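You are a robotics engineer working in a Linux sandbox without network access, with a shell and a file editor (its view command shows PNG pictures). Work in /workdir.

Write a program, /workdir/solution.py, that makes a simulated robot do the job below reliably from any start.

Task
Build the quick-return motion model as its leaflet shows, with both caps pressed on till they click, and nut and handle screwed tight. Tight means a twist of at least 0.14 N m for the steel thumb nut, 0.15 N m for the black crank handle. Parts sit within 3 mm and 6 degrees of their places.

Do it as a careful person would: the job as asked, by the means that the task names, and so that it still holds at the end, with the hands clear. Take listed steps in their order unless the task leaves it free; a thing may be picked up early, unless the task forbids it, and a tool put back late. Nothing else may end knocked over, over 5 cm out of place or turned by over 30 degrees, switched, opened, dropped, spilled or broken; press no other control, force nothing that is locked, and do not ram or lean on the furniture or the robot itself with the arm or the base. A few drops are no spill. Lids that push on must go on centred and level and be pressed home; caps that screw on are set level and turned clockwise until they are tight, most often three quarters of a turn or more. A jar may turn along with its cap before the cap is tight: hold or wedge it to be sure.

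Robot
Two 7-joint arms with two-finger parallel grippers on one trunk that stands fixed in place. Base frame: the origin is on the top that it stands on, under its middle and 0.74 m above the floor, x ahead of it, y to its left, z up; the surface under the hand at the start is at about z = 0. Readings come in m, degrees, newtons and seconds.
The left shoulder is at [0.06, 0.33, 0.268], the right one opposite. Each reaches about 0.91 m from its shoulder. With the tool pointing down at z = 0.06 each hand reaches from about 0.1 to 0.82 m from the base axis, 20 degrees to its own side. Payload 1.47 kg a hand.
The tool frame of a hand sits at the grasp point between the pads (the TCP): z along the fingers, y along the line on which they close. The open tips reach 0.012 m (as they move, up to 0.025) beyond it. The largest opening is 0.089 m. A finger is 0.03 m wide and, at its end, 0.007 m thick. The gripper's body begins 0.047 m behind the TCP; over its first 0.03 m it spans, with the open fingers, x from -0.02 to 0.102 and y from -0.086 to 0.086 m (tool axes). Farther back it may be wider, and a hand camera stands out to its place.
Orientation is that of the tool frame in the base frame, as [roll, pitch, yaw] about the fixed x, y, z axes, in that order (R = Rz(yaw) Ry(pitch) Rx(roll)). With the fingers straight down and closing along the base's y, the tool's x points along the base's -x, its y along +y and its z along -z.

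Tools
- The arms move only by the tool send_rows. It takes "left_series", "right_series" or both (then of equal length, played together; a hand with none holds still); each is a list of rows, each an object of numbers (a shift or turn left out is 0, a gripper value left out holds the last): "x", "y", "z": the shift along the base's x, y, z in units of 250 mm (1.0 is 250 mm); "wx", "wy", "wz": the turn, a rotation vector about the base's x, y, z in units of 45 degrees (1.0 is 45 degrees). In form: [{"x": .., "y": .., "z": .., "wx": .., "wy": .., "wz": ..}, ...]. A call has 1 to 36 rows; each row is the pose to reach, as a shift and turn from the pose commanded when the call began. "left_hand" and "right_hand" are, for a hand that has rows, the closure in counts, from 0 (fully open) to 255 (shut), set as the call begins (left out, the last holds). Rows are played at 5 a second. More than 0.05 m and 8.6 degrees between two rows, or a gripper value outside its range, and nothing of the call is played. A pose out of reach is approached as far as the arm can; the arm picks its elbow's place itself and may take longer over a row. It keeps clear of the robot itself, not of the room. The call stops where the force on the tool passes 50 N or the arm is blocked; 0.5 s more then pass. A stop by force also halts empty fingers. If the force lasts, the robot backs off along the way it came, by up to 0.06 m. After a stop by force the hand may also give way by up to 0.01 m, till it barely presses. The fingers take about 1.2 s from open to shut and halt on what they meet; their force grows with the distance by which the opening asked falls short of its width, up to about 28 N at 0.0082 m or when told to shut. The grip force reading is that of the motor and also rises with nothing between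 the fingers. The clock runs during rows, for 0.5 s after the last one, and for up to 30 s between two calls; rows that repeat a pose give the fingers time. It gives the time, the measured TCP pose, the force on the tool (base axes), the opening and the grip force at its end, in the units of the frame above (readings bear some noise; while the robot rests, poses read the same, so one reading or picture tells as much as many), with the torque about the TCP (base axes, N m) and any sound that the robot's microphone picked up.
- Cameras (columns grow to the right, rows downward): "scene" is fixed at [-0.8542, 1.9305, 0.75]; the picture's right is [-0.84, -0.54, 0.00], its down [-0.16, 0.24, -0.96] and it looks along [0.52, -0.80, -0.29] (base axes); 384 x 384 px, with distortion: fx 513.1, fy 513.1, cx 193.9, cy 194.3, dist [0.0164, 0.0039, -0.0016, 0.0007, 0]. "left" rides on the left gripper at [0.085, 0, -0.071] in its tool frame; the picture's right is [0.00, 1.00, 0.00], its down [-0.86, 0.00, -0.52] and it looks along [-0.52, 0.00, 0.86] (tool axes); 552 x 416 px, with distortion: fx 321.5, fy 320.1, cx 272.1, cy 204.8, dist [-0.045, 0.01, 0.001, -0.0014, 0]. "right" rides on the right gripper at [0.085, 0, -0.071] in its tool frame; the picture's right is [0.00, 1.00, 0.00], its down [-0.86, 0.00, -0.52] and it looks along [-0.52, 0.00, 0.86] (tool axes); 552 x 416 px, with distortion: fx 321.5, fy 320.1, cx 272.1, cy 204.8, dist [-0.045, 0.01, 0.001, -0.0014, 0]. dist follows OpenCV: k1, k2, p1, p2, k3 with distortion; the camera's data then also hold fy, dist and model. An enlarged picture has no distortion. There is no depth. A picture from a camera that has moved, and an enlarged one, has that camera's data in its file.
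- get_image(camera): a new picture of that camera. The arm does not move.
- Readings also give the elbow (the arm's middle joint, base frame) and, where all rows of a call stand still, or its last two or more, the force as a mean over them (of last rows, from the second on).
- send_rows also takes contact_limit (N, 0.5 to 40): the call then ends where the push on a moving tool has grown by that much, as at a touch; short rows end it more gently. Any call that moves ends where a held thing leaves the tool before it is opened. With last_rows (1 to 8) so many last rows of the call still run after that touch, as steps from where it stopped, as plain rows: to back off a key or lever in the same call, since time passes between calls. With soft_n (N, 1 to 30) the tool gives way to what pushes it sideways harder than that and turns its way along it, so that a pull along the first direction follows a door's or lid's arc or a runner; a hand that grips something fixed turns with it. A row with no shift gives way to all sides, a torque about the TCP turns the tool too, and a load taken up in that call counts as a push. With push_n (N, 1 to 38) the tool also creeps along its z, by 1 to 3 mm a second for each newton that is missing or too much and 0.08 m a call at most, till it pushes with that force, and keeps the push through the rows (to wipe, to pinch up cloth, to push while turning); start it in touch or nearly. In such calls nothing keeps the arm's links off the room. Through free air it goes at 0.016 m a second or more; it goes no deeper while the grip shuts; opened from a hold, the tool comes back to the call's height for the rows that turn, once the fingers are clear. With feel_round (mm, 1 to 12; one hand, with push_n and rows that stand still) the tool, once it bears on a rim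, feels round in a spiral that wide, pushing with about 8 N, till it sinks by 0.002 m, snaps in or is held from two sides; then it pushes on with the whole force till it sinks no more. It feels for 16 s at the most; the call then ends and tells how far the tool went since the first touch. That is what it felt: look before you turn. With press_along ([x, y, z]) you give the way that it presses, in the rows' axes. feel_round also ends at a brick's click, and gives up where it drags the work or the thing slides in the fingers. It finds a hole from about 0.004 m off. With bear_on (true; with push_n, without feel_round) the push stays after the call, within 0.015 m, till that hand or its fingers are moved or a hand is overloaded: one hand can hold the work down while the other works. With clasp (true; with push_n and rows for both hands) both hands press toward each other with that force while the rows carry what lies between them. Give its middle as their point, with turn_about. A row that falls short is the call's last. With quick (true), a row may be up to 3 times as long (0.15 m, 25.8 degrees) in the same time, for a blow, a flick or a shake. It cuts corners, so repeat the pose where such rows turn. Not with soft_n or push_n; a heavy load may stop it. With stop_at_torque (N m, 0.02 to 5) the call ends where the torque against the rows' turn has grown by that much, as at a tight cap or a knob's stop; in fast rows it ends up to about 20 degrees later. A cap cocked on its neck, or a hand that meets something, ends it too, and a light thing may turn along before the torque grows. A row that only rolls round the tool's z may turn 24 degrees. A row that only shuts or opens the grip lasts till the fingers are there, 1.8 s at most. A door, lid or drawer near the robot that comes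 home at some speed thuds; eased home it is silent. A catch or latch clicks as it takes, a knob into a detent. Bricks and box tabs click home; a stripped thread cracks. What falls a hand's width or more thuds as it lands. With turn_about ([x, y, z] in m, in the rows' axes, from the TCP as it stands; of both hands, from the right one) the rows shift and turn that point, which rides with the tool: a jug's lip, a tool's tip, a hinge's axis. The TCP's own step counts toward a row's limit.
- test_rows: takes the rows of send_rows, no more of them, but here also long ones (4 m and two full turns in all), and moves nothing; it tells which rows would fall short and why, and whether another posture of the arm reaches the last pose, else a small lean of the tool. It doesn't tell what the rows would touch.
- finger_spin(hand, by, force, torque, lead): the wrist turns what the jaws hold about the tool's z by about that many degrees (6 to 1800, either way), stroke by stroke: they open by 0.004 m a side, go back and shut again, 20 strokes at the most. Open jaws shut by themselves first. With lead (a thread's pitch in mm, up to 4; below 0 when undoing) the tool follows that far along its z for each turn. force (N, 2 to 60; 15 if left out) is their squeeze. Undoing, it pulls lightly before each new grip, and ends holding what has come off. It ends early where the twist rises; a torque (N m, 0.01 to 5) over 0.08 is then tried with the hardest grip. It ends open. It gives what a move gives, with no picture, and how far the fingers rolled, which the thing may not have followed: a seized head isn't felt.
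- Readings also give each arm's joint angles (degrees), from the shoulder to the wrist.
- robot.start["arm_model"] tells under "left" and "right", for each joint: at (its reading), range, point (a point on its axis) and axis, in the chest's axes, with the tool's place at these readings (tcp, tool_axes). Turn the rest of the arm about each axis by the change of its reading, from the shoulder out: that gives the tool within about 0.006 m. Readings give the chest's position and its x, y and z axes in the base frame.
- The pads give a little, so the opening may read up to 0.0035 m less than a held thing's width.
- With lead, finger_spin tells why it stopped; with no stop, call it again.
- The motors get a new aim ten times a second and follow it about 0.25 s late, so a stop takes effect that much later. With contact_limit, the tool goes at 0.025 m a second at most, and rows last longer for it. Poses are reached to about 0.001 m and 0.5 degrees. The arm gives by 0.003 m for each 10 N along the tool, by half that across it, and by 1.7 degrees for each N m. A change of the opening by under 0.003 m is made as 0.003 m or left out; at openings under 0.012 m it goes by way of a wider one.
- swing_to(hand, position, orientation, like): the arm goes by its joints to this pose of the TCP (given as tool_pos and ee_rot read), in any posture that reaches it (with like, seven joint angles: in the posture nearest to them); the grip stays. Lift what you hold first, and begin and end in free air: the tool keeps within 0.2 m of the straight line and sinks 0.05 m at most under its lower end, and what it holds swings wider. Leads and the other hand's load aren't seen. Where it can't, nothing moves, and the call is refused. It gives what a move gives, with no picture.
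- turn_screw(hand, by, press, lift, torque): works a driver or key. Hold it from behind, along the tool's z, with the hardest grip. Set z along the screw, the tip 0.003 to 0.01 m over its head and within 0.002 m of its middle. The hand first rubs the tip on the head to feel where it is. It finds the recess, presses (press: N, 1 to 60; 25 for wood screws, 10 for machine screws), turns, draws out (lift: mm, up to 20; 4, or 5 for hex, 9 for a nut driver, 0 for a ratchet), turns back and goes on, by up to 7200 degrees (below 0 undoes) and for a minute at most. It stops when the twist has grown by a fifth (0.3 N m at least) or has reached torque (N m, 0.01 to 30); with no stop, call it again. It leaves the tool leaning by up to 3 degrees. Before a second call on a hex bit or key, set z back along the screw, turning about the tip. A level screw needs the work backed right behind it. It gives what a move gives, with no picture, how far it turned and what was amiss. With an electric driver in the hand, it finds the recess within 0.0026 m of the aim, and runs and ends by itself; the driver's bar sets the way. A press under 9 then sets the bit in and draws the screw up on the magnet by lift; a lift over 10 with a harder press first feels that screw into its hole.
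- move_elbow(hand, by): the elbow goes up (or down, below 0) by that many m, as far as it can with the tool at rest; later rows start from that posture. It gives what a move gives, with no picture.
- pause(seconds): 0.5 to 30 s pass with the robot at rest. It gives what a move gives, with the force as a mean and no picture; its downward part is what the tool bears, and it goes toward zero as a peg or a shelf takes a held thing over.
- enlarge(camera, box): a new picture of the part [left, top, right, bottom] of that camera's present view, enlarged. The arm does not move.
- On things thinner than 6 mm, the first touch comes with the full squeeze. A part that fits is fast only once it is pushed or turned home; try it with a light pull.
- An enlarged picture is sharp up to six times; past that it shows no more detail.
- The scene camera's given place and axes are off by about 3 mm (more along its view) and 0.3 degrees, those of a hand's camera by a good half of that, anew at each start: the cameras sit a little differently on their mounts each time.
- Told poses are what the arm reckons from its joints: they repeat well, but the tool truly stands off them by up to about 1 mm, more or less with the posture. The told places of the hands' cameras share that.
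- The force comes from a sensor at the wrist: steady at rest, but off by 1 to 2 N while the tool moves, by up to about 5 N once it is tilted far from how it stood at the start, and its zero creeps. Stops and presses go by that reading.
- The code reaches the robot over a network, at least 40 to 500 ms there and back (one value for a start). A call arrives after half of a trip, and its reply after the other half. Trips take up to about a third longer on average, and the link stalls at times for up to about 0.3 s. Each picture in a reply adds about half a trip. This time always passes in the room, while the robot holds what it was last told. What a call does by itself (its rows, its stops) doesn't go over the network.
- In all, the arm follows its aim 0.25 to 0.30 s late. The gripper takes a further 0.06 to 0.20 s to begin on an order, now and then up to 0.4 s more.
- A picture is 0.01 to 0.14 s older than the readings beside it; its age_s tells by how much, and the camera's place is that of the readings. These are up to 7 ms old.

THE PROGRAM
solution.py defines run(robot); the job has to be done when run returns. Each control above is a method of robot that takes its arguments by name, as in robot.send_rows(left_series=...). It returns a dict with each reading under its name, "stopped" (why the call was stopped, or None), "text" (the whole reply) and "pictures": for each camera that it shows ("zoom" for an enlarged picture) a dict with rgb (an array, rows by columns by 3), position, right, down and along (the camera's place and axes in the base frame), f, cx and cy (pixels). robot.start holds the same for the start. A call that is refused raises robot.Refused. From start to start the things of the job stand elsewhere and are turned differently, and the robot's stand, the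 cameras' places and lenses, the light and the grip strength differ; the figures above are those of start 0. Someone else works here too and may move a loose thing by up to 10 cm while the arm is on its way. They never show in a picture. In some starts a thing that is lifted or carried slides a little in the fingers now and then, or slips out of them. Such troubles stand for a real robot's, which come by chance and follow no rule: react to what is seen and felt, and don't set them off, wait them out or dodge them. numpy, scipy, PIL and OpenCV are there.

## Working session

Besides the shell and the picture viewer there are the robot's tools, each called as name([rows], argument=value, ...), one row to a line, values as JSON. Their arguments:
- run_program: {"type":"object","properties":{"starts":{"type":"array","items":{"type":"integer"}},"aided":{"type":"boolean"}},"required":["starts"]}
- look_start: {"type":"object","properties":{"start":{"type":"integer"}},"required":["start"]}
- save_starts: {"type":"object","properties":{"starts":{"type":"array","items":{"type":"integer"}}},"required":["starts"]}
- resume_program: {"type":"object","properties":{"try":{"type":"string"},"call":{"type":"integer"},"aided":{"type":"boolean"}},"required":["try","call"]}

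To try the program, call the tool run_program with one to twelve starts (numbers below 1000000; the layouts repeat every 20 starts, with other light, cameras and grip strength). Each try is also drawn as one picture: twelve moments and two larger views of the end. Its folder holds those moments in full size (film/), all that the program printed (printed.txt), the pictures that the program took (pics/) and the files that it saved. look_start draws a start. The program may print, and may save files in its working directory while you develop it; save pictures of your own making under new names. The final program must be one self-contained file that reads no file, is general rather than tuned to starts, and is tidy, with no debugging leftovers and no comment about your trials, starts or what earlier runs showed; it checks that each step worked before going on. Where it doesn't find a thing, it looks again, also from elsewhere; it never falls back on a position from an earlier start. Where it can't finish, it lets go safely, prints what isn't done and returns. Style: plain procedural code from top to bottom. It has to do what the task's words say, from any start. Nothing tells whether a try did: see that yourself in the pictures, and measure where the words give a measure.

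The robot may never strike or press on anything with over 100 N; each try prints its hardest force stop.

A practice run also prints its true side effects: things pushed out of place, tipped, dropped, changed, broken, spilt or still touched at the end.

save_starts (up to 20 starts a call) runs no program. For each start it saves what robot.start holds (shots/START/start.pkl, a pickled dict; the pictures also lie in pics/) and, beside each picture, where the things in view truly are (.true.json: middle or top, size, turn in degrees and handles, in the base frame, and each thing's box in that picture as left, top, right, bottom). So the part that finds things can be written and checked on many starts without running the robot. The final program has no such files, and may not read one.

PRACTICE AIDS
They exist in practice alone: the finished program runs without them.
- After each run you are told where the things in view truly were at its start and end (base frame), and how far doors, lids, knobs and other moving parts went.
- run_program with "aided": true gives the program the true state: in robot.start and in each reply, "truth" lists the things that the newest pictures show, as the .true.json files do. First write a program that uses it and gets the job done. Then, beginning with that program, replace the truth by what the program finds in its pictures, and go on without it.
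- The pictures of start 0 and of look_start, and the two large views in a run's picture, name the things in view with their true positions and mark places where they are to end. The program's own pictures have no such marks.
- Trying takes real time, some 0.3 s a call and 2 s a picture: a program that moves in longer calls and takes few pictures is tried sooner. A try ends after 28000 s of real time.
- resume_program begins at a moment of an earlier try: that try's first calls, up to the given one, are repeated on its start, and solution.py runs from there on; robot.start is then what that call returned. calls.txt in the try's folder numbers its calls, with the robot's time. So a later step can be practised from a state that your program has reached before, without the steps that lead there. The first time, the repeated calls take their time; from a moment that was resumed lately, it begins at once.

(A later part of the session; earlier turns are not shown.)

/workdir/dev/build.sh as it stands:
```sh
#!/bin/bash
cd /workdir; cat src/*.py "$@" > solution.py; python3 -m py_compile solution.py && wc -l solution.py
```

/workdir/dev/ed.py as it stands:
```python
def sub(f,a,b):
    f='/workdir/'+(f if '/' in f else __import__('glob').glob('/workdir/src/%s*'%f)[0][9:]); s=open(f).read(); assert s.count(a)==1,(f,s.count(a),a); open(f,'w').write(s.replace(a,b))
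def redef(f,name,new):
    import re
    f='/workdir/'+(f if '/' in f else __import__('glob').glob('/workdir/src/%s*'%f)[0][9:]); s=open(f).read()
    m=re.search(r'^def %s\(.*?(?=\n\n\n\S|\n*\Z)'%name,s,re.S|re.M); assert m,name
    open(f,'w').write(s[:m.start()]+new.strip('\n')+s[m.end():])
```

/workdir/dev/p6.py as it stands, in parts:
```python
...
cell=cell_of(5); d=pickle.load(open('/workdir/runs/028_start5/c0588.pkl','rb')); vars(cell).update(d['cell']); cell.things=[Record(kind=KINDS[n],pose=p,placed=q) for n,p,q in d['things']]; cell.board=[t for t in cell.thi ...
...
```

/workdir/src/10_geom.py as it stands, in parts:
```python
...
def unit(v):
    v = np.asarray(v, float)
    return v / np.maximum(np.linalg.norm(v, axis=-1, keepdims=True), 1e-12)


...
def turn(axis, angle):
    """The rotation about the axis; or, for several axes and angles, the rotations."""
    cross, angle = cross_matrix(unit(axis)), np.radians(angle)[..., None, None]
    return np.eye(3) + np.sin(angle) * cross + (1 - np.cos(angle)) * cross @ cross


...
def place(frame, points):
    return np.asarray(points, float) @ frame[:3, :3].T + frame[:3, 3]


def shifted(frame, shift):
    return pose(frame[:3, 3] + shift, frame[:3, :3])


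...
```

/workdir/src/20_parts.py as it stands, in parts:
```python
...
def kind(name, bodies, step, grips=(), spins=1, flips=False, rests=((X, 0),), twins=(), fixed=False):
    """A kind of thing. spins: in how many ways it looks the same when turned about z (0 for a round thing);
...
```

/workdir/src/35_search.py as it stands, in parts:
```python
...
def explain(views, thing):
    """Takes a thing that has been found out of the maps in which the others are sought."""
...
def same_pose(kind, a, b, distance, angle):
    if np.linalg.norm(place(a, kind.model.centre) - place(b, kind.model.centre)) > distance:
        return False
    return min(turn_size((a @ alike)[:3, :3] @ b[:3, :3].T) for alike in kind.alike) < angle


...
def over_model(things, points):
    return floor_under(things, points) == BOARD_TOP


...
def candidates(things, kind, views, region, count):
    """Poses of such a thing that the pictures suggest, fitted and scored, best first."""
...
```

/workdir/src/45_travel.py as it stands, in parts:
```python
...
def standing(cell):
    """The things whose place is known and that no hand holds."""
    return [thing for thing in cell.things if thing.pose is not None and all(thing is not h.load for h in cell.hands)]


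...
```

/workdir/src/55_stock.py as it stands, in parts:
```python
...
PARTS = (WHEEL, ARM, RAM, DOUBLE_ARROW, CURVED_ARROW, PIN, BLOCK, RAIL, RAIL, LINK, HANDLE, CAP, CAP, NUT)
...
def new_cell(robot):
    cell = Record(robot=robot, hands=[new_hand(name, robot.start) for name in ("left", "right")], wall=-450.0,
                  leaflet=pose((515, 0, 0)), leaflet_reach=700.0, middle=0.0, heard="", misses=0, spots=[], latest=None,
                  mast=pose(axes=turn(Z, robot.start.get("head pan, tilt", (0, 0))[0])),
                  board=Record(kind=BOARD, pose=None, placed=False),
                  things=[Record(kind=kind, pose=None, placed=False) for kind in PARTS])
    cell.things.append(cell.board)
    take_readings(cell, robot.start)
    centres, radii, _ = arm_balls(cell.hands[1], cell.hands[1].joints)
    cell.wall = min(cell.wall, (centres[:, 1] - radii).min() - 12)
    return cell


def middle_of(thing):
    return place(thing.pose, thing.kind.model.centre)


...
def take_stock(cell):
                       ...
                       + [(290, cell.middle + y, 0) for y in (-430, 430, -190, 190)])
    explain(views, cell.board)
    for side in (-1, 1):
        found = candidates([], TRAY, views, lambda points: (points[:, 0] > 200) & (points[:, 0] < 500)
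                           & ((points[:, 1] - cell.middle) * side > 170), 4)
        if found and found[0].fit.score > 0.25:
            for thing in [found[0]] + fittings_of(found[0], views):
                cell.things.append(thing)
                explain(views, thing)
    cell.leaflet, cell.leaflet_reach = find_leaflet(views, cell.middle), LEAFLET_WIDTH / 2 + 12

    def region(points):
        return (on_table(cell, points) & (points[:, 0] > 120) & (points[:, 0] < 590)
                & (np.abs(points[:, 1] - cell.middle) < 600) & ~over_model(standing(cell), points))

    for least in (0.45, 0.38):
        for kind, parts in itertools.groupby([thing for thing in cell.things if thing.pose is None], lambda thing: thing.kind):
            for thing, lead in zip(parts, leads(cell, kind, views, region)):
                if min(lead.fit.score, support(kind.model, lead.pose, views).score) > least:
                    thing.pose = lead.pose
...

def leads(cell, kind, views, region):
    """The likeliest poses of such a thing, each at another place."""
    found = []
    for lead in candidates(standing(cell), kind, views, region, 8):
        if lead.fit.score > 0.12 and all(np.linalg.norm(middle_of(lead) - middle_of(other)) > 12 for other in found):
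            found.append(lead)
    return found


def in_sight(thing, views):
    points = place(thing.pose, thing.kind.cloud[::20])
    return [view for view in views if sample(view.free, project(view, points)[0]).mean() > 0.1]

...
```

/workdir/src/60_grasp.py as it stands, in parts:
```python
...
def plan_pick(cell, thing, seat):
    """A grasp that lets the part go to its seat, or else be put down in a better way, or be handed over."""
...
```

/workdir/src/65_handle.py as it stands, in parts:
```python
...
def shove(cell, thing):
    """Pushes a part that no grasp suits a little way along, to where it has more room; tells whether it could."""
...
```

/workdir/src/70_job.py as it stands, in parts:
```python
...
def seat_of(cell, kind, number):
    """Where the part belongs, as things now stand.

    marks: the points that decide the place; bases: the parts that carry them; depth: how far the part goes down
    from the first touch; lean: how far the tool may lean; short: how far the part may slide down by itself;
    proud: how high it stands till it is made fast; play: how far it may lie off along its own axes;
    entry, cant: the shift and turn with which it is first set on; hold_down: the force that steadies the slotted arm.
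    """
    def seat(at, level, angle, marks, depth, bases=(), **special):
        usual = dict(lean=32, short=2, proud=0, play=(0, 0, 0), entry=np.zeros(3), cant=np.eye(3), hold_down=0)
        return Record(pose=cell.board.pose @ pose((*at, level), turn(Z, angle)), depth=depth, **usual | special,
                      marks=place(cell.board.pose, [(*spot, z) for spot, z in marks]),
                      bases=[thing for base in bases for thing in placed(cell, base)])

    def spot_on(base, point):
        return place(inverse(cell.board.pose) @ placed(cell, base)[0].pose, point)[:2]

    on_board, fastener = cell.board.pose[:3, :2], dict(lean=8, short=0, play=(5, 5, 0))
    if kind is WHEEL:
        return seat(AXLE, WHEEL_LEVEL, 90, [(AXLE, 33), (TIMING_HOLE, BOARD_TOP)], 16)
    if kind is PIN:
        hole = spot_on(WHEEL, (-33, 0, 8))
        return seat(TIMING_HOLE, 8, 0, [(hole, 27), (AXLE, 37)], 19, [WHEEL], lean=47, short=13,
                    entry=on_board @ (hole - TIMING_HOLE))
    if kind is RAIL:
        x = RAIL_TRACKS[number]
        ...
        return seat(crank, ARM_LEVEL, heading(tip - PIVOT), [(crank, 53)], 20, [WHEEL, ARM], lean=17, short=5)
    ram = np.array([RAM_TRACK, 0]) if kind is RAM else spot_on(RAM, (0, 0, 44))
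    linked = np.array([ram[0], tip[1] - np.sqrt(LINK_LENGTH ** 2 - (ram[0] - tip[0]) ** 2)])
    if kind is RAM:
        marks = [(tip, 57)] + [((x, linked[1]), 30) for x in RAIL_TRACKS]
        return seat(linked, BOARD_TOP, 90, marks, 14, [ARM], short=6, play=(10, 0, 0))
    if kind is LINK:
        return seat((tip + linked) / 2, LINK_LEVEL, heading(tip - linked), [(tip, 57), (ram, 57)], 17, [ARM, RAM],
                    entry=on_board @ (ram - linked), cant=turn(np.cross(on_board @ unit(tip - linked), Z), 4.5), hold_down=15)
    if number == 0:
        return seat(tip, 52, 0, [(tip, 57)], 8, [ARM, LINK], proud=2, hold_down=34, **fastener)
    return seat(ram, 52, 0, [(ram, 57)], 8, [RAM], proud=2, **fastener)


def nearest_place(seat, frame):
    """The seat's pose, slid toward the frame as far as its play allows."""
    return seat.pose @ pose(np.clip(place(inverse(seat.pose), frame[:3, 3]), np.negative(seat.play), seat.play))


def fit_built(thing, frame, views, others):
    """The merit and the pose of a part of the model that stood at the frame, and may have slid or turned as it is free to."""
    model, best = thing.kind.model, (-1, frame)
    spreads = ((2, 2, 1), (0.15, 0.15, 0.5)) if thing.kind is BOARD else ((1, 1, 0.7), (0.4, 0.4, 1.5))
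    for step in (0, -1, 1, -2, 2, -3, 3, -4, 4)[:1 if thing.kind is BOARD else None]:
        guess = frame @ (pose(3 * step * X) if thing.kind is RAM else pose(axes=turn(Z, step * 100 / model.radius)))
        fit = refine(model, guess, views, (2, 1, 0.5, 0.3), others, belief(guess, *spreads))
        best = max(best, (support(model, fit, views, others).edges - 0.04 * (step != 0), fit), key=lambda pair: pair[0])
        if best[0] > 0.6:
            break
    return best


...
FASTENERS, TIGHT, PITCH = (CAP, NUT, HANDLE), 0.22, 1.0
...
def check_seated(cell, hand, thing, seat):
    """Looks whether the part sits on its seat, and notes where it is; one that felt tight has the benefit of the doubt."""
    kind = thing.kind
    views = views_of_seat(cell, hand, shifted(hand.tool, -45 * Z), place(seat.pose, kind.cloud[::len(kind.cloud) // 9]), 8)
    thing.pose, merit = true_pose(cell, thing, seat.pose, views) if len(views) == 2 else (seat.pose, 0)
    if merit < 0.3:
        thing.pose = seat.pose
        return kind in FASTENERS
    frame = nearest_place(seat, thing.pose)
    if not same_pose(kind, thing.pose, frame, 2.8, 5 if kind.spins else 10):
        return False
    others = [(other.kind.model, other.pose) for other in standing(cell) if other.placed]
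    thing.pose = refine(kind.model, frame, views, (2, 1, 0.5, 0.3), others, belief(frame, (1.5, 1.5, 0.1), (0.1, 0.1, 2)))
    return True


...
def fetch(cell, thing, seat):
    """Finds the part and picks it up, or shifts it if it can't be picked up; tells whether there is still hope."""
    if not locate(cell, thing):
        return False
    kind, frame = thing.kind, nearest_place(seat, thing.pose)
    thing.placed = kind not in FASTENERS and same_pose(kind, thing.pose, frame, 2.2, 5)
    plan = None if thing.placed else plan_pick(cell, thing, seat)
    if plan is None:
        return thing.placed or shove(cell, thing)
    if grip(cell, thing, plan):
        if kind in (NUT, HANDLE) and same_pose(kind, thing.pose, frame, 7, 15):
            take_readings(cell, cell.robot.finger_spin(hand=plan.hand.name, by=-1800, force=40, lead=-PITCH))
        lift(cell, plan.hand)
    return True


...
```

```bash
cd /workdir && cat > /tmp/e1.py <<'EOF'
exec(open('/workdir/dev/ed.py').read())
redef('55','leads','''def leads(cell, kind, views, region):
    """The likeliest poses of such a thing, each at another place; the model and places tried in vain count for less."""
    def promise(lead):
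        doubts = sum(np.linalg.norm((middle_of(lead) - spot)[:2]) < 20 for spot in cell.dead_ends[kind.name])
        return lead.fit.score * 0.7 ** (doubts + over_model(standing(cell), middle_of(lead)[None])[0])

    found = []
    for lead in sorted(candidates(standing(cell), kind, views, region, 8), key=promise, reverse=True):
        if lead.fit.score > 0.12 and all(np.linalg.norm(middle_of(lead) - middle_of(other)) > 12 for other in found):
            found.append(lead)
    return found
''')
sub('55','''            explain(views, thing)
            return True
    thing.pose = None''','''            explain(views, thing)
            return True
        cell.dead_ends[thing.kind.name].append(middle_of(lead))
    thing.pose = None''')
sub('55','''spots=[], latest=None,
''','''spots=[], latest=None,
                  dead_ends={kind.name: [] for kind in PARTS},
''')
sub('70','''    entry, cant: the shift''','''    sag, slant: how much lower and how far turned it may look while it is loose;
    entry, cant: the shift''')
sub('70','''usual = dict(lean=32, short=2, proud=0, play=(0, 0, 0), entry=np.zeros(3), cant=np.eye(3), hold_down=0)''',
'''usual = dict(lean=32, short=2, proud=0, play=(0, 0, 0), sag=0, slant=5, entry=np.zeros(3), cant=np.eye(3),
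                     hold_down=0)''')
sub('70','dict(lean=8, short=0, play=(5, 5, 0))','dict(lean=8, short=0, play=(5, 5, 0), slant=10)')
sub('70','''                    entry=on_board @ (ram - linked), cant=turn(np.cross(on_board @ unit(tip - linked), Z), 4.5), hold_down=15)''',
'''                    entry=on_board @ (ram - linked), cant=turn(np.cross(on_board @ unit(tip - linked), Z), 4.5),
                    hold_down=15, sag=4, slant=9)''')
sub('70','''def fit_built(''','''def sits_on(seat, thing, distance):
    """Whether the part lies within the distance of its seat."""
    frame = nearest_place(seat, thing.pose)
    sag = np.clip(place(frame, thing.kind.model.centre)[2] - middle_of(thing)[2], 0, seat.sag)
    return same_pose(thing.kind, shifted(thing.pose, sag * Z), frame, distance, seat.slant)


def fit_built(''')
sub('70','''    frame = nearest_place(seat, thing.pose)
    if not same_pose(kind, thing.pose, frame, 2.8, 5 if kind.spins else 10):
        return False
    others =''','''    if not sits_on(seat, thing, 2.8):
        return False
    frame = nearest_place(seat, thing.pose)
    others =''')
sub('70','''    thing.placed = kind not in FASTENERS and same_pose(kind, thing.pose, frame, 2.2, 5)
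    plan = None if thing.placed else plan_pick(cell, thing, seat)
    if plan is None:
        return thing.placed or shove(cell, thing)
''','''    if kind not in FASTENERS and sits_on(seat, thing, 2.2):
        thing.pose, thing.placed = frame, True
        return True
    plan = plan_pick(cell, thing, seat)
    if plan is None:
        return shove(cell, thing)
''')
EOF
python3 /tmp/e1.py && dev/build.sh dev/t_log.py && head -20 src/10_geom.py && (timeout 500 python3 dev/mock.py 3 2>&1 | tail -5 & timeout 500 python3 dev/mock.py 12 2>&1 | tail -5; wait)
```

```text
2575 solution.py
"""Builds the quick-return motion model. Lengths are in mm, angles in degrees, poses are 4 x 4 matrices."""
import bisect
import contextlib
import functools
import itertools
from types import SimpleNamespace

import cv2
import numpy as np
from scipy.spatial import cKDTree
from scipy.spatial.transform import Rotation

X, Y, Z = np.eye(3)
CROSSES = np.cross(np.eye(3)[:, None], np.eye(3)).transpose(0, 2, 1)


class Record(SimpleNamespace):
    """Named values; two records are equal only if they are the same one."""
    __eq__, __ne__, __hash__ = object.__eq__, object.__ne__, object.__hash__

/workdir/src/70_job.py:54: RuntimeWarning: invalid value encountered in sqrt
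  linked = np.array([ram[0], tip[1] - np.sqrt(LINK_LENGTH ** 2 - (ram[0] - tip[0]) ** 2)])
```

```bash
cd /workdir && cat dev/mock.py
```

```text
# kinematic stand-in: no vision, no physics
__name__='x'; exec(open('/workdir/dev/p1.py').read())
import os
class Mock:
    class Refused(Exception): pass
    def __init__(s,cell): s.cell=cell; s.n=0; s.dist=0
    def swing_to(s,hand,position,orientation,like):
        h=s.cell.hands[hand=='right']; s.dist+=np.abs(np.array(like)-h.joints).max(); h.joints=np.array(like); h.tool=arm_chain(h,h.joints)[0]; s.n+=1; return dict(stopped=None)
def take_readings(cell,r):
    if 'left_tool_pos' in r:
        for h in cell.hands: h.joints=np.array(r[h.name+'_joint angles']); h.tool=arm_chain(h,h.joints)[0]; h.width=OPEN; h.force=np.zeros(3)
    return r
OUT=[]
def ik7(hand,goal):
    j=hand.joints.copy()
    for _ in range(60):
        tool,points,axes=arm_chain(hand,j); miss=np.append(goal[:3,3]-tool[:3,3],300*cv2.Rodrigues(goal[:3,:3]@tool[:3,:3].T)[0])
        if np.linalg.norm(miss)<0.3: return j if (j>hand.limits[:,0]).all() and (j<hand.limits[:,1]).all() else None
        E=np.vstack([np.einsum("kij,kj->ik",cross_matrix(axes),tool[:3,3]-points),300*axes.T]); st=np.degrees(np.linalg.solve(E.T@E+60*np.eye(7),E.T@miss)); j=j+st/max(1,np.abs(st).max()/5)
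def move(cell,hand,goal,step=30,width=None,rest=0,**o):
    q=ik7(hand,goal)
    if q is None: OUT.append('[NOIK %s]'%hand.joints.round())
    else:
        hand.joints=q; g=room_gap(cell,hand,q,hand.width); a=arms_gap(hand,q,other_hand(cell,hand),other_hand(cell,hand).joints)
        if g<0 or a<5: OUT.append('[gap %.0f %.0f %s %s l%.0f %s]'%(g,a,sys._getframe(1).f_code.co_name,goal[:3,3].round(),lean_of(goal),q.round()))
    hand.tool=goal
    if 'push_n' in o: cell.heard+='snap'
    if width is not None: hand.width=width if width>0 else cell.want
    return dict(stopped=None,text='click')
def look(cell,hand,*a): return Record(camera=camera_of(hand,hand.tool))
def refine(model,frame,*a,**k): return frame
def support(*a): return Record(edges=1,score=1)
def inspect(cell,thing): return bool(close_views(cell,place(thing.pose,thing.kind.cloud[::10]),32,3.5)) or OUT.append('[NOVIEW]') or True
def measure_load(cell,hand): pass
def screw_on(cell,hand,l): return True
def true_pose(cell,thing,frame,views): return frame,1
def wrap(name):
    def deco(w):
        f=globals()[name]; globals()[name]=lambda *a,**k:w(f,*a,**k)
    return deco
@wrap('grip')
def _(f,cell,thing,p):
    cell.want=p.width; OUT.append('%s%.1f'%(p.hand.name[0],p.cost)+('+%d'%round(p.opening-p.width) if p.opening-p.width<17 else '')+('p%.0f'%lean_of(p.frame) if lean_of(p.frame)>1 else '')); return f(cell,thing,p)
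@wrap('travel')
def _(f,cell,hand,goal,*a):
    n=len(hand.shunned); r=f(cell,hand,goal,*a)
    if not r and len(hand.shunned)>n: 
        j=hand.shunned[n]; ws=list(routes(cell,hand,goal,j)); o=other_hand(cell,hand)
        OUT.append('[T%s %s]'%(hand.name[0],'noroute' if not ws else 'arm%.0f'%max(min(arms_gap(hand,q,o,o.joints) for q in postures_along(hand,w)) for w in ws))); cell.failed=(hand,goal)
    return r
@wrap('put_down')
def _(f,cell,hand):
    th=hand.load; r=f(cell,hand); OUT.append('lay' if r else '[NOLAY]')
    if r:
        t=tilt_of(th.pose); z=th.pose[:3,2]; w=Z if t<45 else -Z if t>135 else unit(z*(1,1,0)); th.pose=turned_about(th.pose,middle_of(th),turn_onto(z,w)); th.pose=shifted(th.pose,-Z*height_over_floor(standing(cell),th.kind,th.pose)); OUT.append('%.0f'%t)
    return r
@wrap('shove')
def _(f,cell,th):
    a=middle_of(th); r=f(cell,th); OUT.append('shove %s %s'%(r,(middle_of(th)-a).round()))
    if r and tilt_of(th.pose)<50: th.pose=turned_about(th.pose,middle_of(th),turn_onto(th.pose[:3,2],Z)); th.pose=shifted(th.pose,-Z*height_over_floor(standing(cell),th.kind,th.pose))
    return r
for nm in ('hand_over','steady_arm','line_up','check_seated','press_on','adjust'):
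    @wrap(nm)
    def _(f,*a,nm=nm):
        r=f(*a)
        if not r: OUT.append('[no %s]'%nm)
        return r
if os.environ.get('PM'):
    @wrap('seating_now')
    def _(f,cell,hand,seat):
        r=f(cell,hand,seat)
        if r is None:
            for a in hand.load.kind.alike:
                t=seat.pose@a@inverse(hand.in_hand)
                if lean_of(t)<40: print(hand.name,t[:3,3],heading(t[:3,0]),lean_of(t),[[None if q is None else round(room_gap(cell,hand,q,hand.grip_width+6)) for q in [posture(hand,t@pose((0,0,-b)),tw) for tw in (0,35,-35,70,-70)]] for b in (0,45)],len(hand.shunned),hand_gap(surroundings(standing(cell)),t,hand.grip_width+6))
        return r
for s in map(int,sys.argv[1:]):
    cell=cell_of(s); cell.robot=Mock(cell); OUT.clear(); t=time.time()
    for k,n in STEPS:
        OUT.append('| '+k.name.split()[-1][:3]); t1=time.time()
        if not fit_part(cell,k,n):
            th=[t for t in cell.things if t.kind is k and not t.placed][0]; OUT.append('FAIL(%.0f at %s)'%(tilt_of(th.pose),middle_of(th).round())); th.pose=seat_of(cell,k,n).pose; th.placed=True
            for h in cell.hands: h.load=None; h.width=OPEN; h.bearing=False
        if time.time()-t1>12: OUT.append('%.0fs'%(time.time()-t1))
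    o=[]
    for x in OUT:
        if x not in o[-4:] or x[0]=='|': o.append(x)
    print(s%20,'%.0fs %d'%(time.time()-t,cell.robot.n),' '.join(o),flush=True)
```

```bash
cd /workdir && sed -i 's/^        if time.time()-t1>12/        if os.environ.get("V"): print(" ".join(OUT[-30:])[-300:],flush=True)\n        if time.time()-t1>12/' dev/mock.py && V=1 timeout 90 python3 -X faulthandler -c "
import faulthandler,sys; faulthandler.dump_traceback_later(80); sys.argv=['m','12']; exec(open('dev/mock.py').read())" 2>&1 | tail -30 | cut -c1-250
```

```text
| whe l4.0p30
| whe l4.0p30 | pin l0.6
| whe l4.0p30 | pin l0.6 | arm l1.5
| whe l4.0p30 | pin l0.6 | arm l1.5 | blo l2.9
| whe l4.0p30 | pin l0.6 | arm l1.5 | blo l2.9 | rai r1.1
| whe l4.0p30 | pin l0.6 | arm l1.5 | blo l2.9 | rai r1.1 | rai l1.2
| whe l4.0p30 | pin l0.6 | arm l1.5 | blo l2.9 | rai r1.1 | rai l1.2 | ram r0.8
o steady_arm] [no steady_arm] [no steady_arm] [no steady_arm] [no steady_arm] [no steady_arm] [no steady_arm] [no steady_arm] [no steady_arm] [no steady_arm] [no steady_arm] [no steady_arm] [no steady_arm] [no steady_arm] [no steady_arm] [no steady_a
Timeout (0:01:20)!
Thread 0x00007f76dc146780 (most recent call first):
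  File "/workdir/src/40_arm.py", line 110 in posture
  File "/workdir/src/40_arm.py", line 185 in reach
  File "/workdir/src/60_grasp.py", line 67 in can_reach
  File "/workdir/src/60_grasp.py", line 179 in choose_grasp
  File "/workdir/src/60_grasp.py", line 206 in plan_pick
  File "/workdir/src/70_job.py", line 344 in fetch
  File "/workdir/src/70_job.py", line 361 in next_move
  File "/workdir/src/70_job.py", line 387 in fit_part
  File "<string>", line 81 in <module>
  File "<string>", line 2 in <module>
```

```bash
cd /workdir && sed -i "s/    if 'push_n' in o: cell.heard+='snap'/    if 'push_n' in o: cell.heard+='snap'; hand.force=Z*o['push_n']/" dev/mock.py && (timeout 200 python3 dev/mock.py 3 2>&1 | tail -5 & timeout 200 python3 dev/mock.py 12 2>&1 | tail -5; wait) | cut -c1-900
```

```text
12 24s 168 | whe l4.0p30 | pin l0.6 | arm l1.5 | blo l2.9 | rai r1.1 | rai l1.2 | ram r0.8 | lin r1.6p15 | cap l0.8 lay 0 r1.4 | cap l1.0 | han l0.6 | nut l0.3 | arr r1.3 | arr l2.0
3 30s 172 | whe r1.2 | pin l0.7 | arm l3.9+11 | blo l2.8 | rai r1.0 | rai r0.7 | ram l1.4 | lin l2.2p15 [gap -0 26 lift [ 235. -325.  119.] l15 [  71.   64.   -0.   36.   12.   89. -123.]] | cap l0.9 [Tl noroute] | cap l3.1 | han l1.5 | nut shove True [24.  9.  0.] l1.1+11 | arr r2.3+11 | arr r2.0
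```

run_program(starts=[42,63,48,51,52,53], aided=true)

```text
start 42: the program ran to its end; ended at 2041 s after 1095 calls; force stops 0; side effects: none; picture: runs/036_start42/film.png
truly, at the start (base frame, m): motion board middle [0.263, -0.013, 0.028], turned -178.0 degrees; blue crank wheel middle [0.264, 0.263, 0.027], turned -90.0 degrees; orange timing pin middle [0.296, 0.418, 0.026], turned 128.0 degrees; yellow slotted arm middle [0.363, 0.408, 0.02], turned 86.0 degrees; brass slide block middle [0.273, 0.182, 0.005], turned -178.0 degrees; guide rail middle [0.256, -0.27, 0.015], turned -97.0 degrees; guide rail middle [0.397, -0.187, 0.015], turned 61.0 degrees; green ram middle [0.373, -0.398, 0.03], turned 44.0 degrees; black link middle [0.256, -0.383, 0.021], turned 5.0 degrees; curved red arrow middle [0.417, -0.28, 0.014], turned 33.0 degrees; double red arrow middle [0.475, -0.396, 0.014], turned -150.0 degrees; white push cap middle [0.332, 0.469, 0.008], turned 2.0 degrees; white push cap middle [0.478, 0.198, 0.015], turned -150.0 degrees; steel thumb nut middle [0.226, 0.356, 0.015], turned -150.0 degrees; black crank handle middle [0.476, 0.406, 0.019], turned -73.0 degrees; parts board middle [0.356, 0.325, 0.014], turned -90.0 degrees
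truly, at the end (base frame, m): motion board middle [0.263, -0.014, 0.028], turned -178.0 degrees; blue crank wheel middle [0.294, -0.045, 0.038], turned -179.0 degrees; orange timing pin middle [0.294, -0.012, 0.026], turned 37.0 degrees; yellow slotted arm middle [0.296, -0.066, 0.049], turned -166.0 degrees; brass slide block middle [0.295, -0.067, 0.042], turned -166.0 degrees; guide rail middle [0.158, 0.018, 0.023], turned -178.0 degrees; guide rail middle [0.198, 0.02, 0.023], turned 2.0 degrees; green ram middle [0.18, -0.019, 0.038], turned -177.0 degrees; black link middle [0.188, -0.056, 0.048], turned 103.0 degrees; curved red arrow middle [0.295, 0.012, 0.022], turned -178.0 degrees; double red arrow middle [0.126, 0.017, 0.022], turned 2.0 degrees; white push cap middle [0.18, -0.019, 0.058], turned -98.0 degrees; white push cap middle [0.196, -0.092, 0.058], turned -138.0 degrees; steel thumb nut middle [0.395, -0.04, 0.051], turned 160.0 degrees; black crank handle middle [0.295, -0.067, 0.058], turned -157.0 degrees; parts board middle [0.356, 0.325, 0.014], turned -90.0 degrees
The model is built: both caps clicked, and the nut and the handle are tight.

start 63: the program ran to its end; ended at 1863 s after 1001 calls; force stops 1, the hardest at 74 N; side effects: none; picture: runs/036_start63/film.png
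truly, at the start (base frame, m): motion board middle [0.292, 0.062, 0.028], turned 171.0 degrees; blue crank wheel middle [0.247, 0.284, 0.027], turned -176.0 degrees; orange timing pin middle [0.324, 0.248, 0.026], turned 38.0 degrees; yellow slotted arm middle [0.278, 0.448, 0.025], turned -146.0 degrees; brass slide block middle [0.343, 0.401, 0.013], turned 75.0 degrees; guide rail middle [0.282, -0.153, 0.015], turned -102.0 degrees; guide rail middle [0.424, -0.373, 0.015], turned -65.0 degrees; green ram middle [0.263, -0.273, 0.03], turned 166.0 degrees; black link middle [0.23, -0.324, 0.021], turned -12.0 degrees; curved red arrow middle [0.443, -0.238, 0.014], turned -176.0 degrees; double red arrow middle [0.26, -0.392, 0.012], turned -106.0 degrees; white push cap middle [0.438, 0.514, 0.01], turned -150.0 degrees; white push cap middle [0.409, 0.343, 0.015], turned -107.0 degrees; steel thumb nut middle [0.524, 0.307, 0.01], turned 76.0 degrees; black crank handle middle [0.528, 0.459, 0.015], turned 109.0 degrees; parts board middle [0.356, 0.375, 0.014], turned -90.0 degrees
truly, at the end (base frame, m): motion board middle [0.292, 0.062, 0.028], turned 171.0 degrees; blue crank wheel middle [0.316, 0.026, 0.038], turned 169.0 degrees; orange timing pin middle [0.322, 0.058, 0.026], turned -23.0 degrees; yellow slotted arm middle [0.312, 0.004, 0.049], turned -177.0 degrees; brass slide block middle [0.312, 0.004, 0.042], turned 3.0 degrees; guide rail middle [0.234, 0.108, 0.023], turned -9.0 degrees; guide rail middle [0.196, 0.115, 0.023], turned -9.0 degrees; green ram middle [0.209, 0.072, 0.038], turned 171.0 degrees; black link middle [0.209, 0.035, 0.048], turned 91.0 degrees; curved red arrow middle [0.322, -0.094, 0.014], turned 45.0 degrees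; double red arrow middle [0.163, 0.12, 0.022], turned -9.0 degrees; white push cap middle [0.209, 0.072, 0.058], turned 62.0 degrees; white push cap middle [0.21, -0.002, 0.058], turned -177.0 degrees; steel thumb nut middle [0.415, 0.009, 0.051], turned 93.0 degrees; black crank handle middle [0.312, 0.004, 0.058], turned 48.0 degrees; parts board middle [0.356, 0.375, 0.014], turned -90.0 degrees
Not fitted: curved arrow

start 48: the program ran to its end; ended at 1521 s after 881 calls; force stops 0; side effects: none; picture: runs/036_start48/film.png
truly, at the start (base frame, m): motion board middle [0.254, -0.035, 0.028], turned -178.0 degrees; blue crank wheel middle [0.291, 0.273, 0.027], turned 97.0 degrees; orange timing pin middle [0.278, 0.196, 0.026], turned 25.0 degrees; yellow slotted arm middle [0.356, 0.363, 0.03], turned 0.0 degrees; brass slide block middle [0.459, 0.415, 0.009], turned -155.0 degrees; guide rail middle [0.268, -0.254, 0.015], turned -91.0 degrees; guide rail middle [0.187, -0.341, 0.015], turned -33.0 degrees; green ram middle [0.472, -0.475, 0.03], turned 32.0 degrees; black link middle [0.251, -0.432, 0.021], turned -1.0 degrees; curved red arrow middle [0.438, -0.272, 0.014], turned -133.0 degrees; double red arrow middle [0.362, -0.399, 0.014], turned -91.0 degrees; white push cap middle [0.505, 0.334, 0.015], turned -172.0 degrees; white push cap middle [0.167, 0.206, 0.007], turned -71.0 degrees; steel thumb nut middle [0.236, 0.162, 0.015], turned -43.0 degrees; black crank handle middle [0.453, 0.278, 0.019], turned -33.0 degrees; parts board middle [0.356, 0.275, 0.014], turned -90.0 degrees
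truly, at the end (base frame, m): motion board middle [0.254, -0.035, 0.028], turned -178.0 degrees; blue crank wheel middle [0.285, -0.066, 0.038], turned -180.0 degrees; orange timing pin middle [0.285, -0.033, 0.026], turned -11.0 degrees; yellow slotted arm middle [0.286, -0.088, 0.049], turned -166.0 degrees; brass slide block middle [0.286, -0.088, 0.042], turned -167.0 degrees; guide rail middle [0.189, -0.002, 0.023], turned -178.0 degrees; guide rail middle [0.149, -0.003, 0.023], turned 2.0 degrees; green ram middle [0.171, -0.039, 0.038], turned -178.0 degrees; black link middle [0.179, -0.076, 0.048], turned 102.0 degrees; curved red arrow middle [0.286, -0.009, 0.022], turned -177.0 degrees; double red arrow middle [0.117, -0.005, 0.022], turned -178.0 degrees; white push cap middle [0.187, -0.113, 0.058], turned 177.0 degrees; white push cap middle [0.171, -0.039, 0.058], turned 165.0 degrees; steel thumb nut middle [0.385, -0.062, 0.051], turned -67.0 degrees; black crank handle middle [0.285, -0.088, 0.058], turned -101.0 degrees; parts board middle [0.338, -0.355, 0.009], turned -91.0 degrees
The model is built: both caps clicked, and the nut and the handle are tight.

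start 51: the program ran to its end; ended at 1438 s after 710 calls; force stops 0; side effects: none; picture: runs/036_start51/film.png
truly, at the start (base frame, m): motion board middle [0.302, -0.085, 0.028], turned -92.0 degrees; blue crank wheel middle [0.243, 0.17, 0.027], turned -85.0 degrees; orange timing pin middle [0.458, 0.182, 0.026], turned 171.0 degrees; yellow slotted arm middle [0.247, 0.285, 0.02], turned 16.0 degrees; brass slide block middle [0.5, 0.252, 0.01], turned -131.0 degrees; guide rail middle [0.23, -0.327, 0.015], turned -81.0 degrees; guide rail middle [0.207, -0.434, 0.015], turned -39.0 degrees; green ram middle [0.406, -0.263, 0.016], turned 117.0 degrees; black link middle [0.232, -0.527, 0.021], turned 5.0 degrees; curved red arrow middle [0.321, -0.409, 0.014], turned 55.0 degrees; double red arrow middle [0.416, -0.522, 0.014], turned 21.0 degrees; white push cap middle [0.349, 0.186, 0.015], turned 68.0 degrees; white push cap middle [0.24, 0.256, 0.015], turned 58.0 degrees; steel thumb nut middle [0.238, 0.362, 0.015], turned -121.0 degrees; black crank handle middle [0.344, 0.384, 0.015], turned -176.0 degrees; parts board middle [0.311, -0.442, 0.009], turned -85.0 degrees
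truly, at the end (base frame, m): motion board middle [0.302, -0.085, 0.028], turned -92.0 degrees; blue crank wheel middle [0.335, -0.057, 0.038], turned -93.0 degrees; orange timing pin middle [0.302, -0.055, 0.026], turned 171.0 degrees; yellow slotted arm middle [0.357, -0.057, 0.048], turned -80.0 degrees; brass slide block middle [0.357, -0.058, 0.042], turned -170.0 degrees; guide rail middle [0.262, -0.187, 0.023], turned -93.0 degrees; guide rail middle [0.264, -0.148, 0.023], turned 88.0 degrees; green ram middle [0.3, -0.169, 0.038], turned 87.0 degrees; black link middle [0.337, -0.163, 0.048], turned -172.0 degrees; curved red arrow middle [0.279, -0.052, 0.022], turned -92.0 degrees; double red arrow middle [0.261, -0.219, 0.022], turned 88.0 degrees; white push cap middle [0.374, -0.158, 0.058], turned 36.0 degrees; white push cap middle [0.3, -0.169, 0.058], turned 12.0 degrees; steel thumb nut middle [0.339, 0.043, 0.051], turned -148.0 degrees; black crank handle middle [0.357, -0.058, 0.058], turned 36.0 degrees; parts board middle [0.33, 0.24, 0.014], turned -85.0 degrees
The model is built: both caps clicked, and the nut and the handle are tight.

start 52: the program ran to its end; ended at 1146 s after 604 calls; force stops 0; side effects: none; picture: runs/036_start52/film.png
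truly, at the start (base frame, m): motion board middle [0.321, 0.157, 0.028], turned -90.0 degrees; blue crank wheel middle [0.187, 0.447, 0.027], turned -133.0 degrees; orange timing pin middle [0.257, 0.536, 0.026], turned 159.0 degrees; yellow slotted arm middle [0.219, 0.587, 0.025], turned 176.0 degrees; brass slide block middle [0.482, 0.468, 0.013], turned 153.0 degrees; guide rail middle [0.192, -0.172, 0.015], turned -2.0 degrees; guide rail middle [0.338, -0.325, 0.013], turned -114.0 degrees; green ram middle [0.393, -0.237, 0.03], turned -50.0 degrees; black link middle [0.263, -0.265, 0.021], turned 3.0 degrees; curved red arrow middle [0.287, -0.178, 0.014], turned -53.0 degrees; double red arrow middle [0.238, -0.073, 0.014], turned 94.0 degrees; white push cap middle [0.466, 0.58, 0.015], turned -134.0 degrees; white push cap middle [0.443, 0.436, 0.015], turned -25.0 degrees; steel thumb nut middle [0.403, 0.568, 0.015], turned 125.0 degrees; black crank handle middle [0.372, 0.475, 0.019], turned 164.0 degrees; parts board middle [0.333, 0.522, 0.014], turned -91.0 degrees
truly, at the end (base frame, m): motion board middle [0.321, 0.157, 0.028], turned -90.0 degrees; blue crank wheel middle [0.353, 0.187, 0.038], turned -91.0 degrees; orange timing pin middle [0.32, 0.187, 0.026], turned 100.0 degrees; yellow slotted arm middle [0.375, 0.188, 0.049], turned -77.0 degrees; brass slide block middle [0.376, 0.187, 0.042], turned 13.0 degrees; guide rail middle [0.286, 0.054, 0.023], turned -90.0 degrees; black link middle [0.361, 0.08, 0.048], turned 11.0 degrees; curved red arrow middle [0.297, 0.19, 0.022], turned -89.0 degrees; double red arrow middle [0.286, 0.022, 0.022], turned 90.0 degrees; white push cap middle [0.325, 0.073, 0.058], turned 153.0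 degrees; white push cap middle [0.398, 0.088, 0.058], turned -78.0 degrees; steel thumb nut middle [0.353, 0.288, 0.051], turned -149.0 degrees; black crank handle middle [0.375, 0.187, 0.058], turned 95.0 degrees; motion model leaflet middle [0.629, 0.205, 0.133], turned -90.0 degrees; parts board middle [0.344, -0.183, 0.009], turned -87.0 degrees; parts board middle [0.333, 0.522, 0.014], turned -91.0 degrees
The model is built: both caps clicked, and the nut and the handle are tight.

start 53: the program ran to its end; ended at 1226 s after 698 calls; force stops 0; side effects: none; picture: runs/036_start53/film.png
truly, at the start (base frame, m): motion board middle [0.316, -0.043, 0.028], turned -87.0 degrees; blue crank wheel middle [0.187, 0.204, 0.026], turned -21.0 degrees; orange timing pin middle [0.481, 0.272, 0.026], turned -107.0 degrees; yellow slotted arm middle [0.25, 0.309, 0.02], turned 174.0 degrees; brass slide block middle [0.401, 0.36, 0.013], turned -69.0 degrees; guide rail middle [0.284, -0.255, 0.015], turned -90.0 degrees; guide rail middle [0.353, -0.469, 0.015], turned -85.0 degrees; green ram middle [0.247, -0.313, 0.03], turned -13.0 degrees; black link middle [0.271, -0.433, 0.021], turned 0.0 degrees; curved red arrow middle [0.355, -0.343, 0.014], turned -134.0 degrees; double red arrow middle [0.512, -0.325, 0.014], turned -8.0 degrees; white push cap middle [0.42, 0.181, 0.015], turned -107.0 degrees; white push cap middle [0.255, 0.309, 0.015], turned -102.0 degrees; steel thumb nut middle [0.525, 0.305, 0.009], turned -6.0 degrees; black crank handle middle [0.409, 0.274, 0.019], turned -52.0 degrees; motion model leaflet middle [0.626, -0.04, 0.133], turned -90.0 degrees
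truly, at the end (base frame, m): motion board middle [0.315, -0.043, 0.028], turned -87.0 degrees; blue crank wheel middle [0.346, -0.011, 0.038], turned -88.0 degrees; orange timing pin middle [0.313, -0.013, 0.026], turned -119.0 degrees; yellow slotted arm middle [0.367, -0.01, 0.049], turned -75.0 degrees; brass slide block middle [0.368, -0.01, 0.042], turned -165.0 degrees; guide rail middle [0.285, -0.148, 0.023], turned -87.0 degrees; guide rail middle [0.283, -0.109, 0.023], turned -87.0 degrees; green ram middle [0.322, -0.126, 0.038], turned 92.0 degrees; black link middle [0.358, -0.118, 0.048], turned 14.0 degrees; curved red arrow middle [0.289, -0.012, 0.022], turned -86.0 degrees; double red arrow middle [0.287, -0.18, 0.022], turned -87.0 degrees; white push cap middle [0.394, -0.109, 0.058], turned -131.0 degrees; white push cap middle [0.322, -0.126, 0.058], turned -144.0 degrees; steel thumb nut middle [0.34, 0.089, 0.051], turned -56.0 degrees; black crank handle middle [0.368, -0.011, 0.058], turned -106.0 degrees; parts board middle [0.356, -0.355, 0.009], turned -90.0 degrees
The model is built: both caps clicked, and the nut and the handle are tight.
```

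```bash
cd /workdir && cat dev/odd.sh && N=70 W=200 dev/odd.sh 036_start63; tail -1 runs/036_start*/log.txt
```

```text
#!/bin/bash
# anomalies of runs
for r in "$@"; do echo "== $r"; awk '/STEP/{step=$0; shown=0} /False|FAILED|SLIP|SHOVE|HAND_OVER|FIND_BOARD|put_down|leant|left the tool|Traceback|Error|blocked|plan None|END/{ if(!shown){print step; shown=1}; print }' /workdir/runs/$r/log.txt | sed "s/ cpu [0-9.]*$//; s/  */ /g" | cut -c1-${W:-130} | awk '{k=$3 $4 $5 $6; if(k==last){n++} else {if(n>1)print "   (x" n ")"; n=1; print}; last=k}' | head -${N:-25}; done
== 036_start63
 190 298 STEP slide block 0
 204 326 grip False w 88.8/20.0
 208 332 inspect slide block False [342.3 401.3 13.5] s0.00 err [ 36.3 -36.7 0.5] tilt 0/0
 414 659 STEP push cap 0
 440 709 TRAVEL FAILED left [408.5 343.4 114.5] -> [209.3 -0.4 106.3] lean 0 yaw -70
   (x3)
 531 958 STEP thumb nut 0
 535 965 plan None
 543 987 SHOVE True
 566 1033 put_down True [ 341.2 -182.1 89.5] lean 15
 568 1038 TRAVEL FAILED right [ 400.9 -447.7 390.2] -> [ 303.1 -193.4 129. ] lean 21 yaw -5
 636 1292 STEP curved arrow 0
 659 1338 put_down True [ 375.1 -238.8 87.8] lean 0
 660 1339 TRAVEL FAILED right [ 375. -239. 122.4] -> [ 328.6 -239.1 128.4] lean 21 yaw -16
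 683 1382 put_down True [ 376.3 -238.9 89.1] lean 0
 707 1429 put_down True [300.6 344.3 87.5] lean 0
 730 1477 put_down True [302.6 335.1 87.9] lean 0
 752 1519 put_down True [451.5 188.4 81.3] lean 0
 775 1562 put_down True [451.2 187.8 81.8] lean 0
 798 1606 put_down True [ 449.9 -106.4 80.6] lean 0
 820 1658 put_down True [ 457.6 -116.7 80.7] lean 0
 842 1702 put_down True [309.5 -97.5 95.9] lean 0
 848 1707 inspect curved arrow False [310.3 -88. 21.4] s0.01 err [-11.7 6. 7.4] tilt 0/90
   (x8)
 995 1850 LOCATE False
 995 1850 FAILED curved arrow
 997 1863 END real 2493 cpu 284 rss 479tail: option used in invalid context -- 1
```

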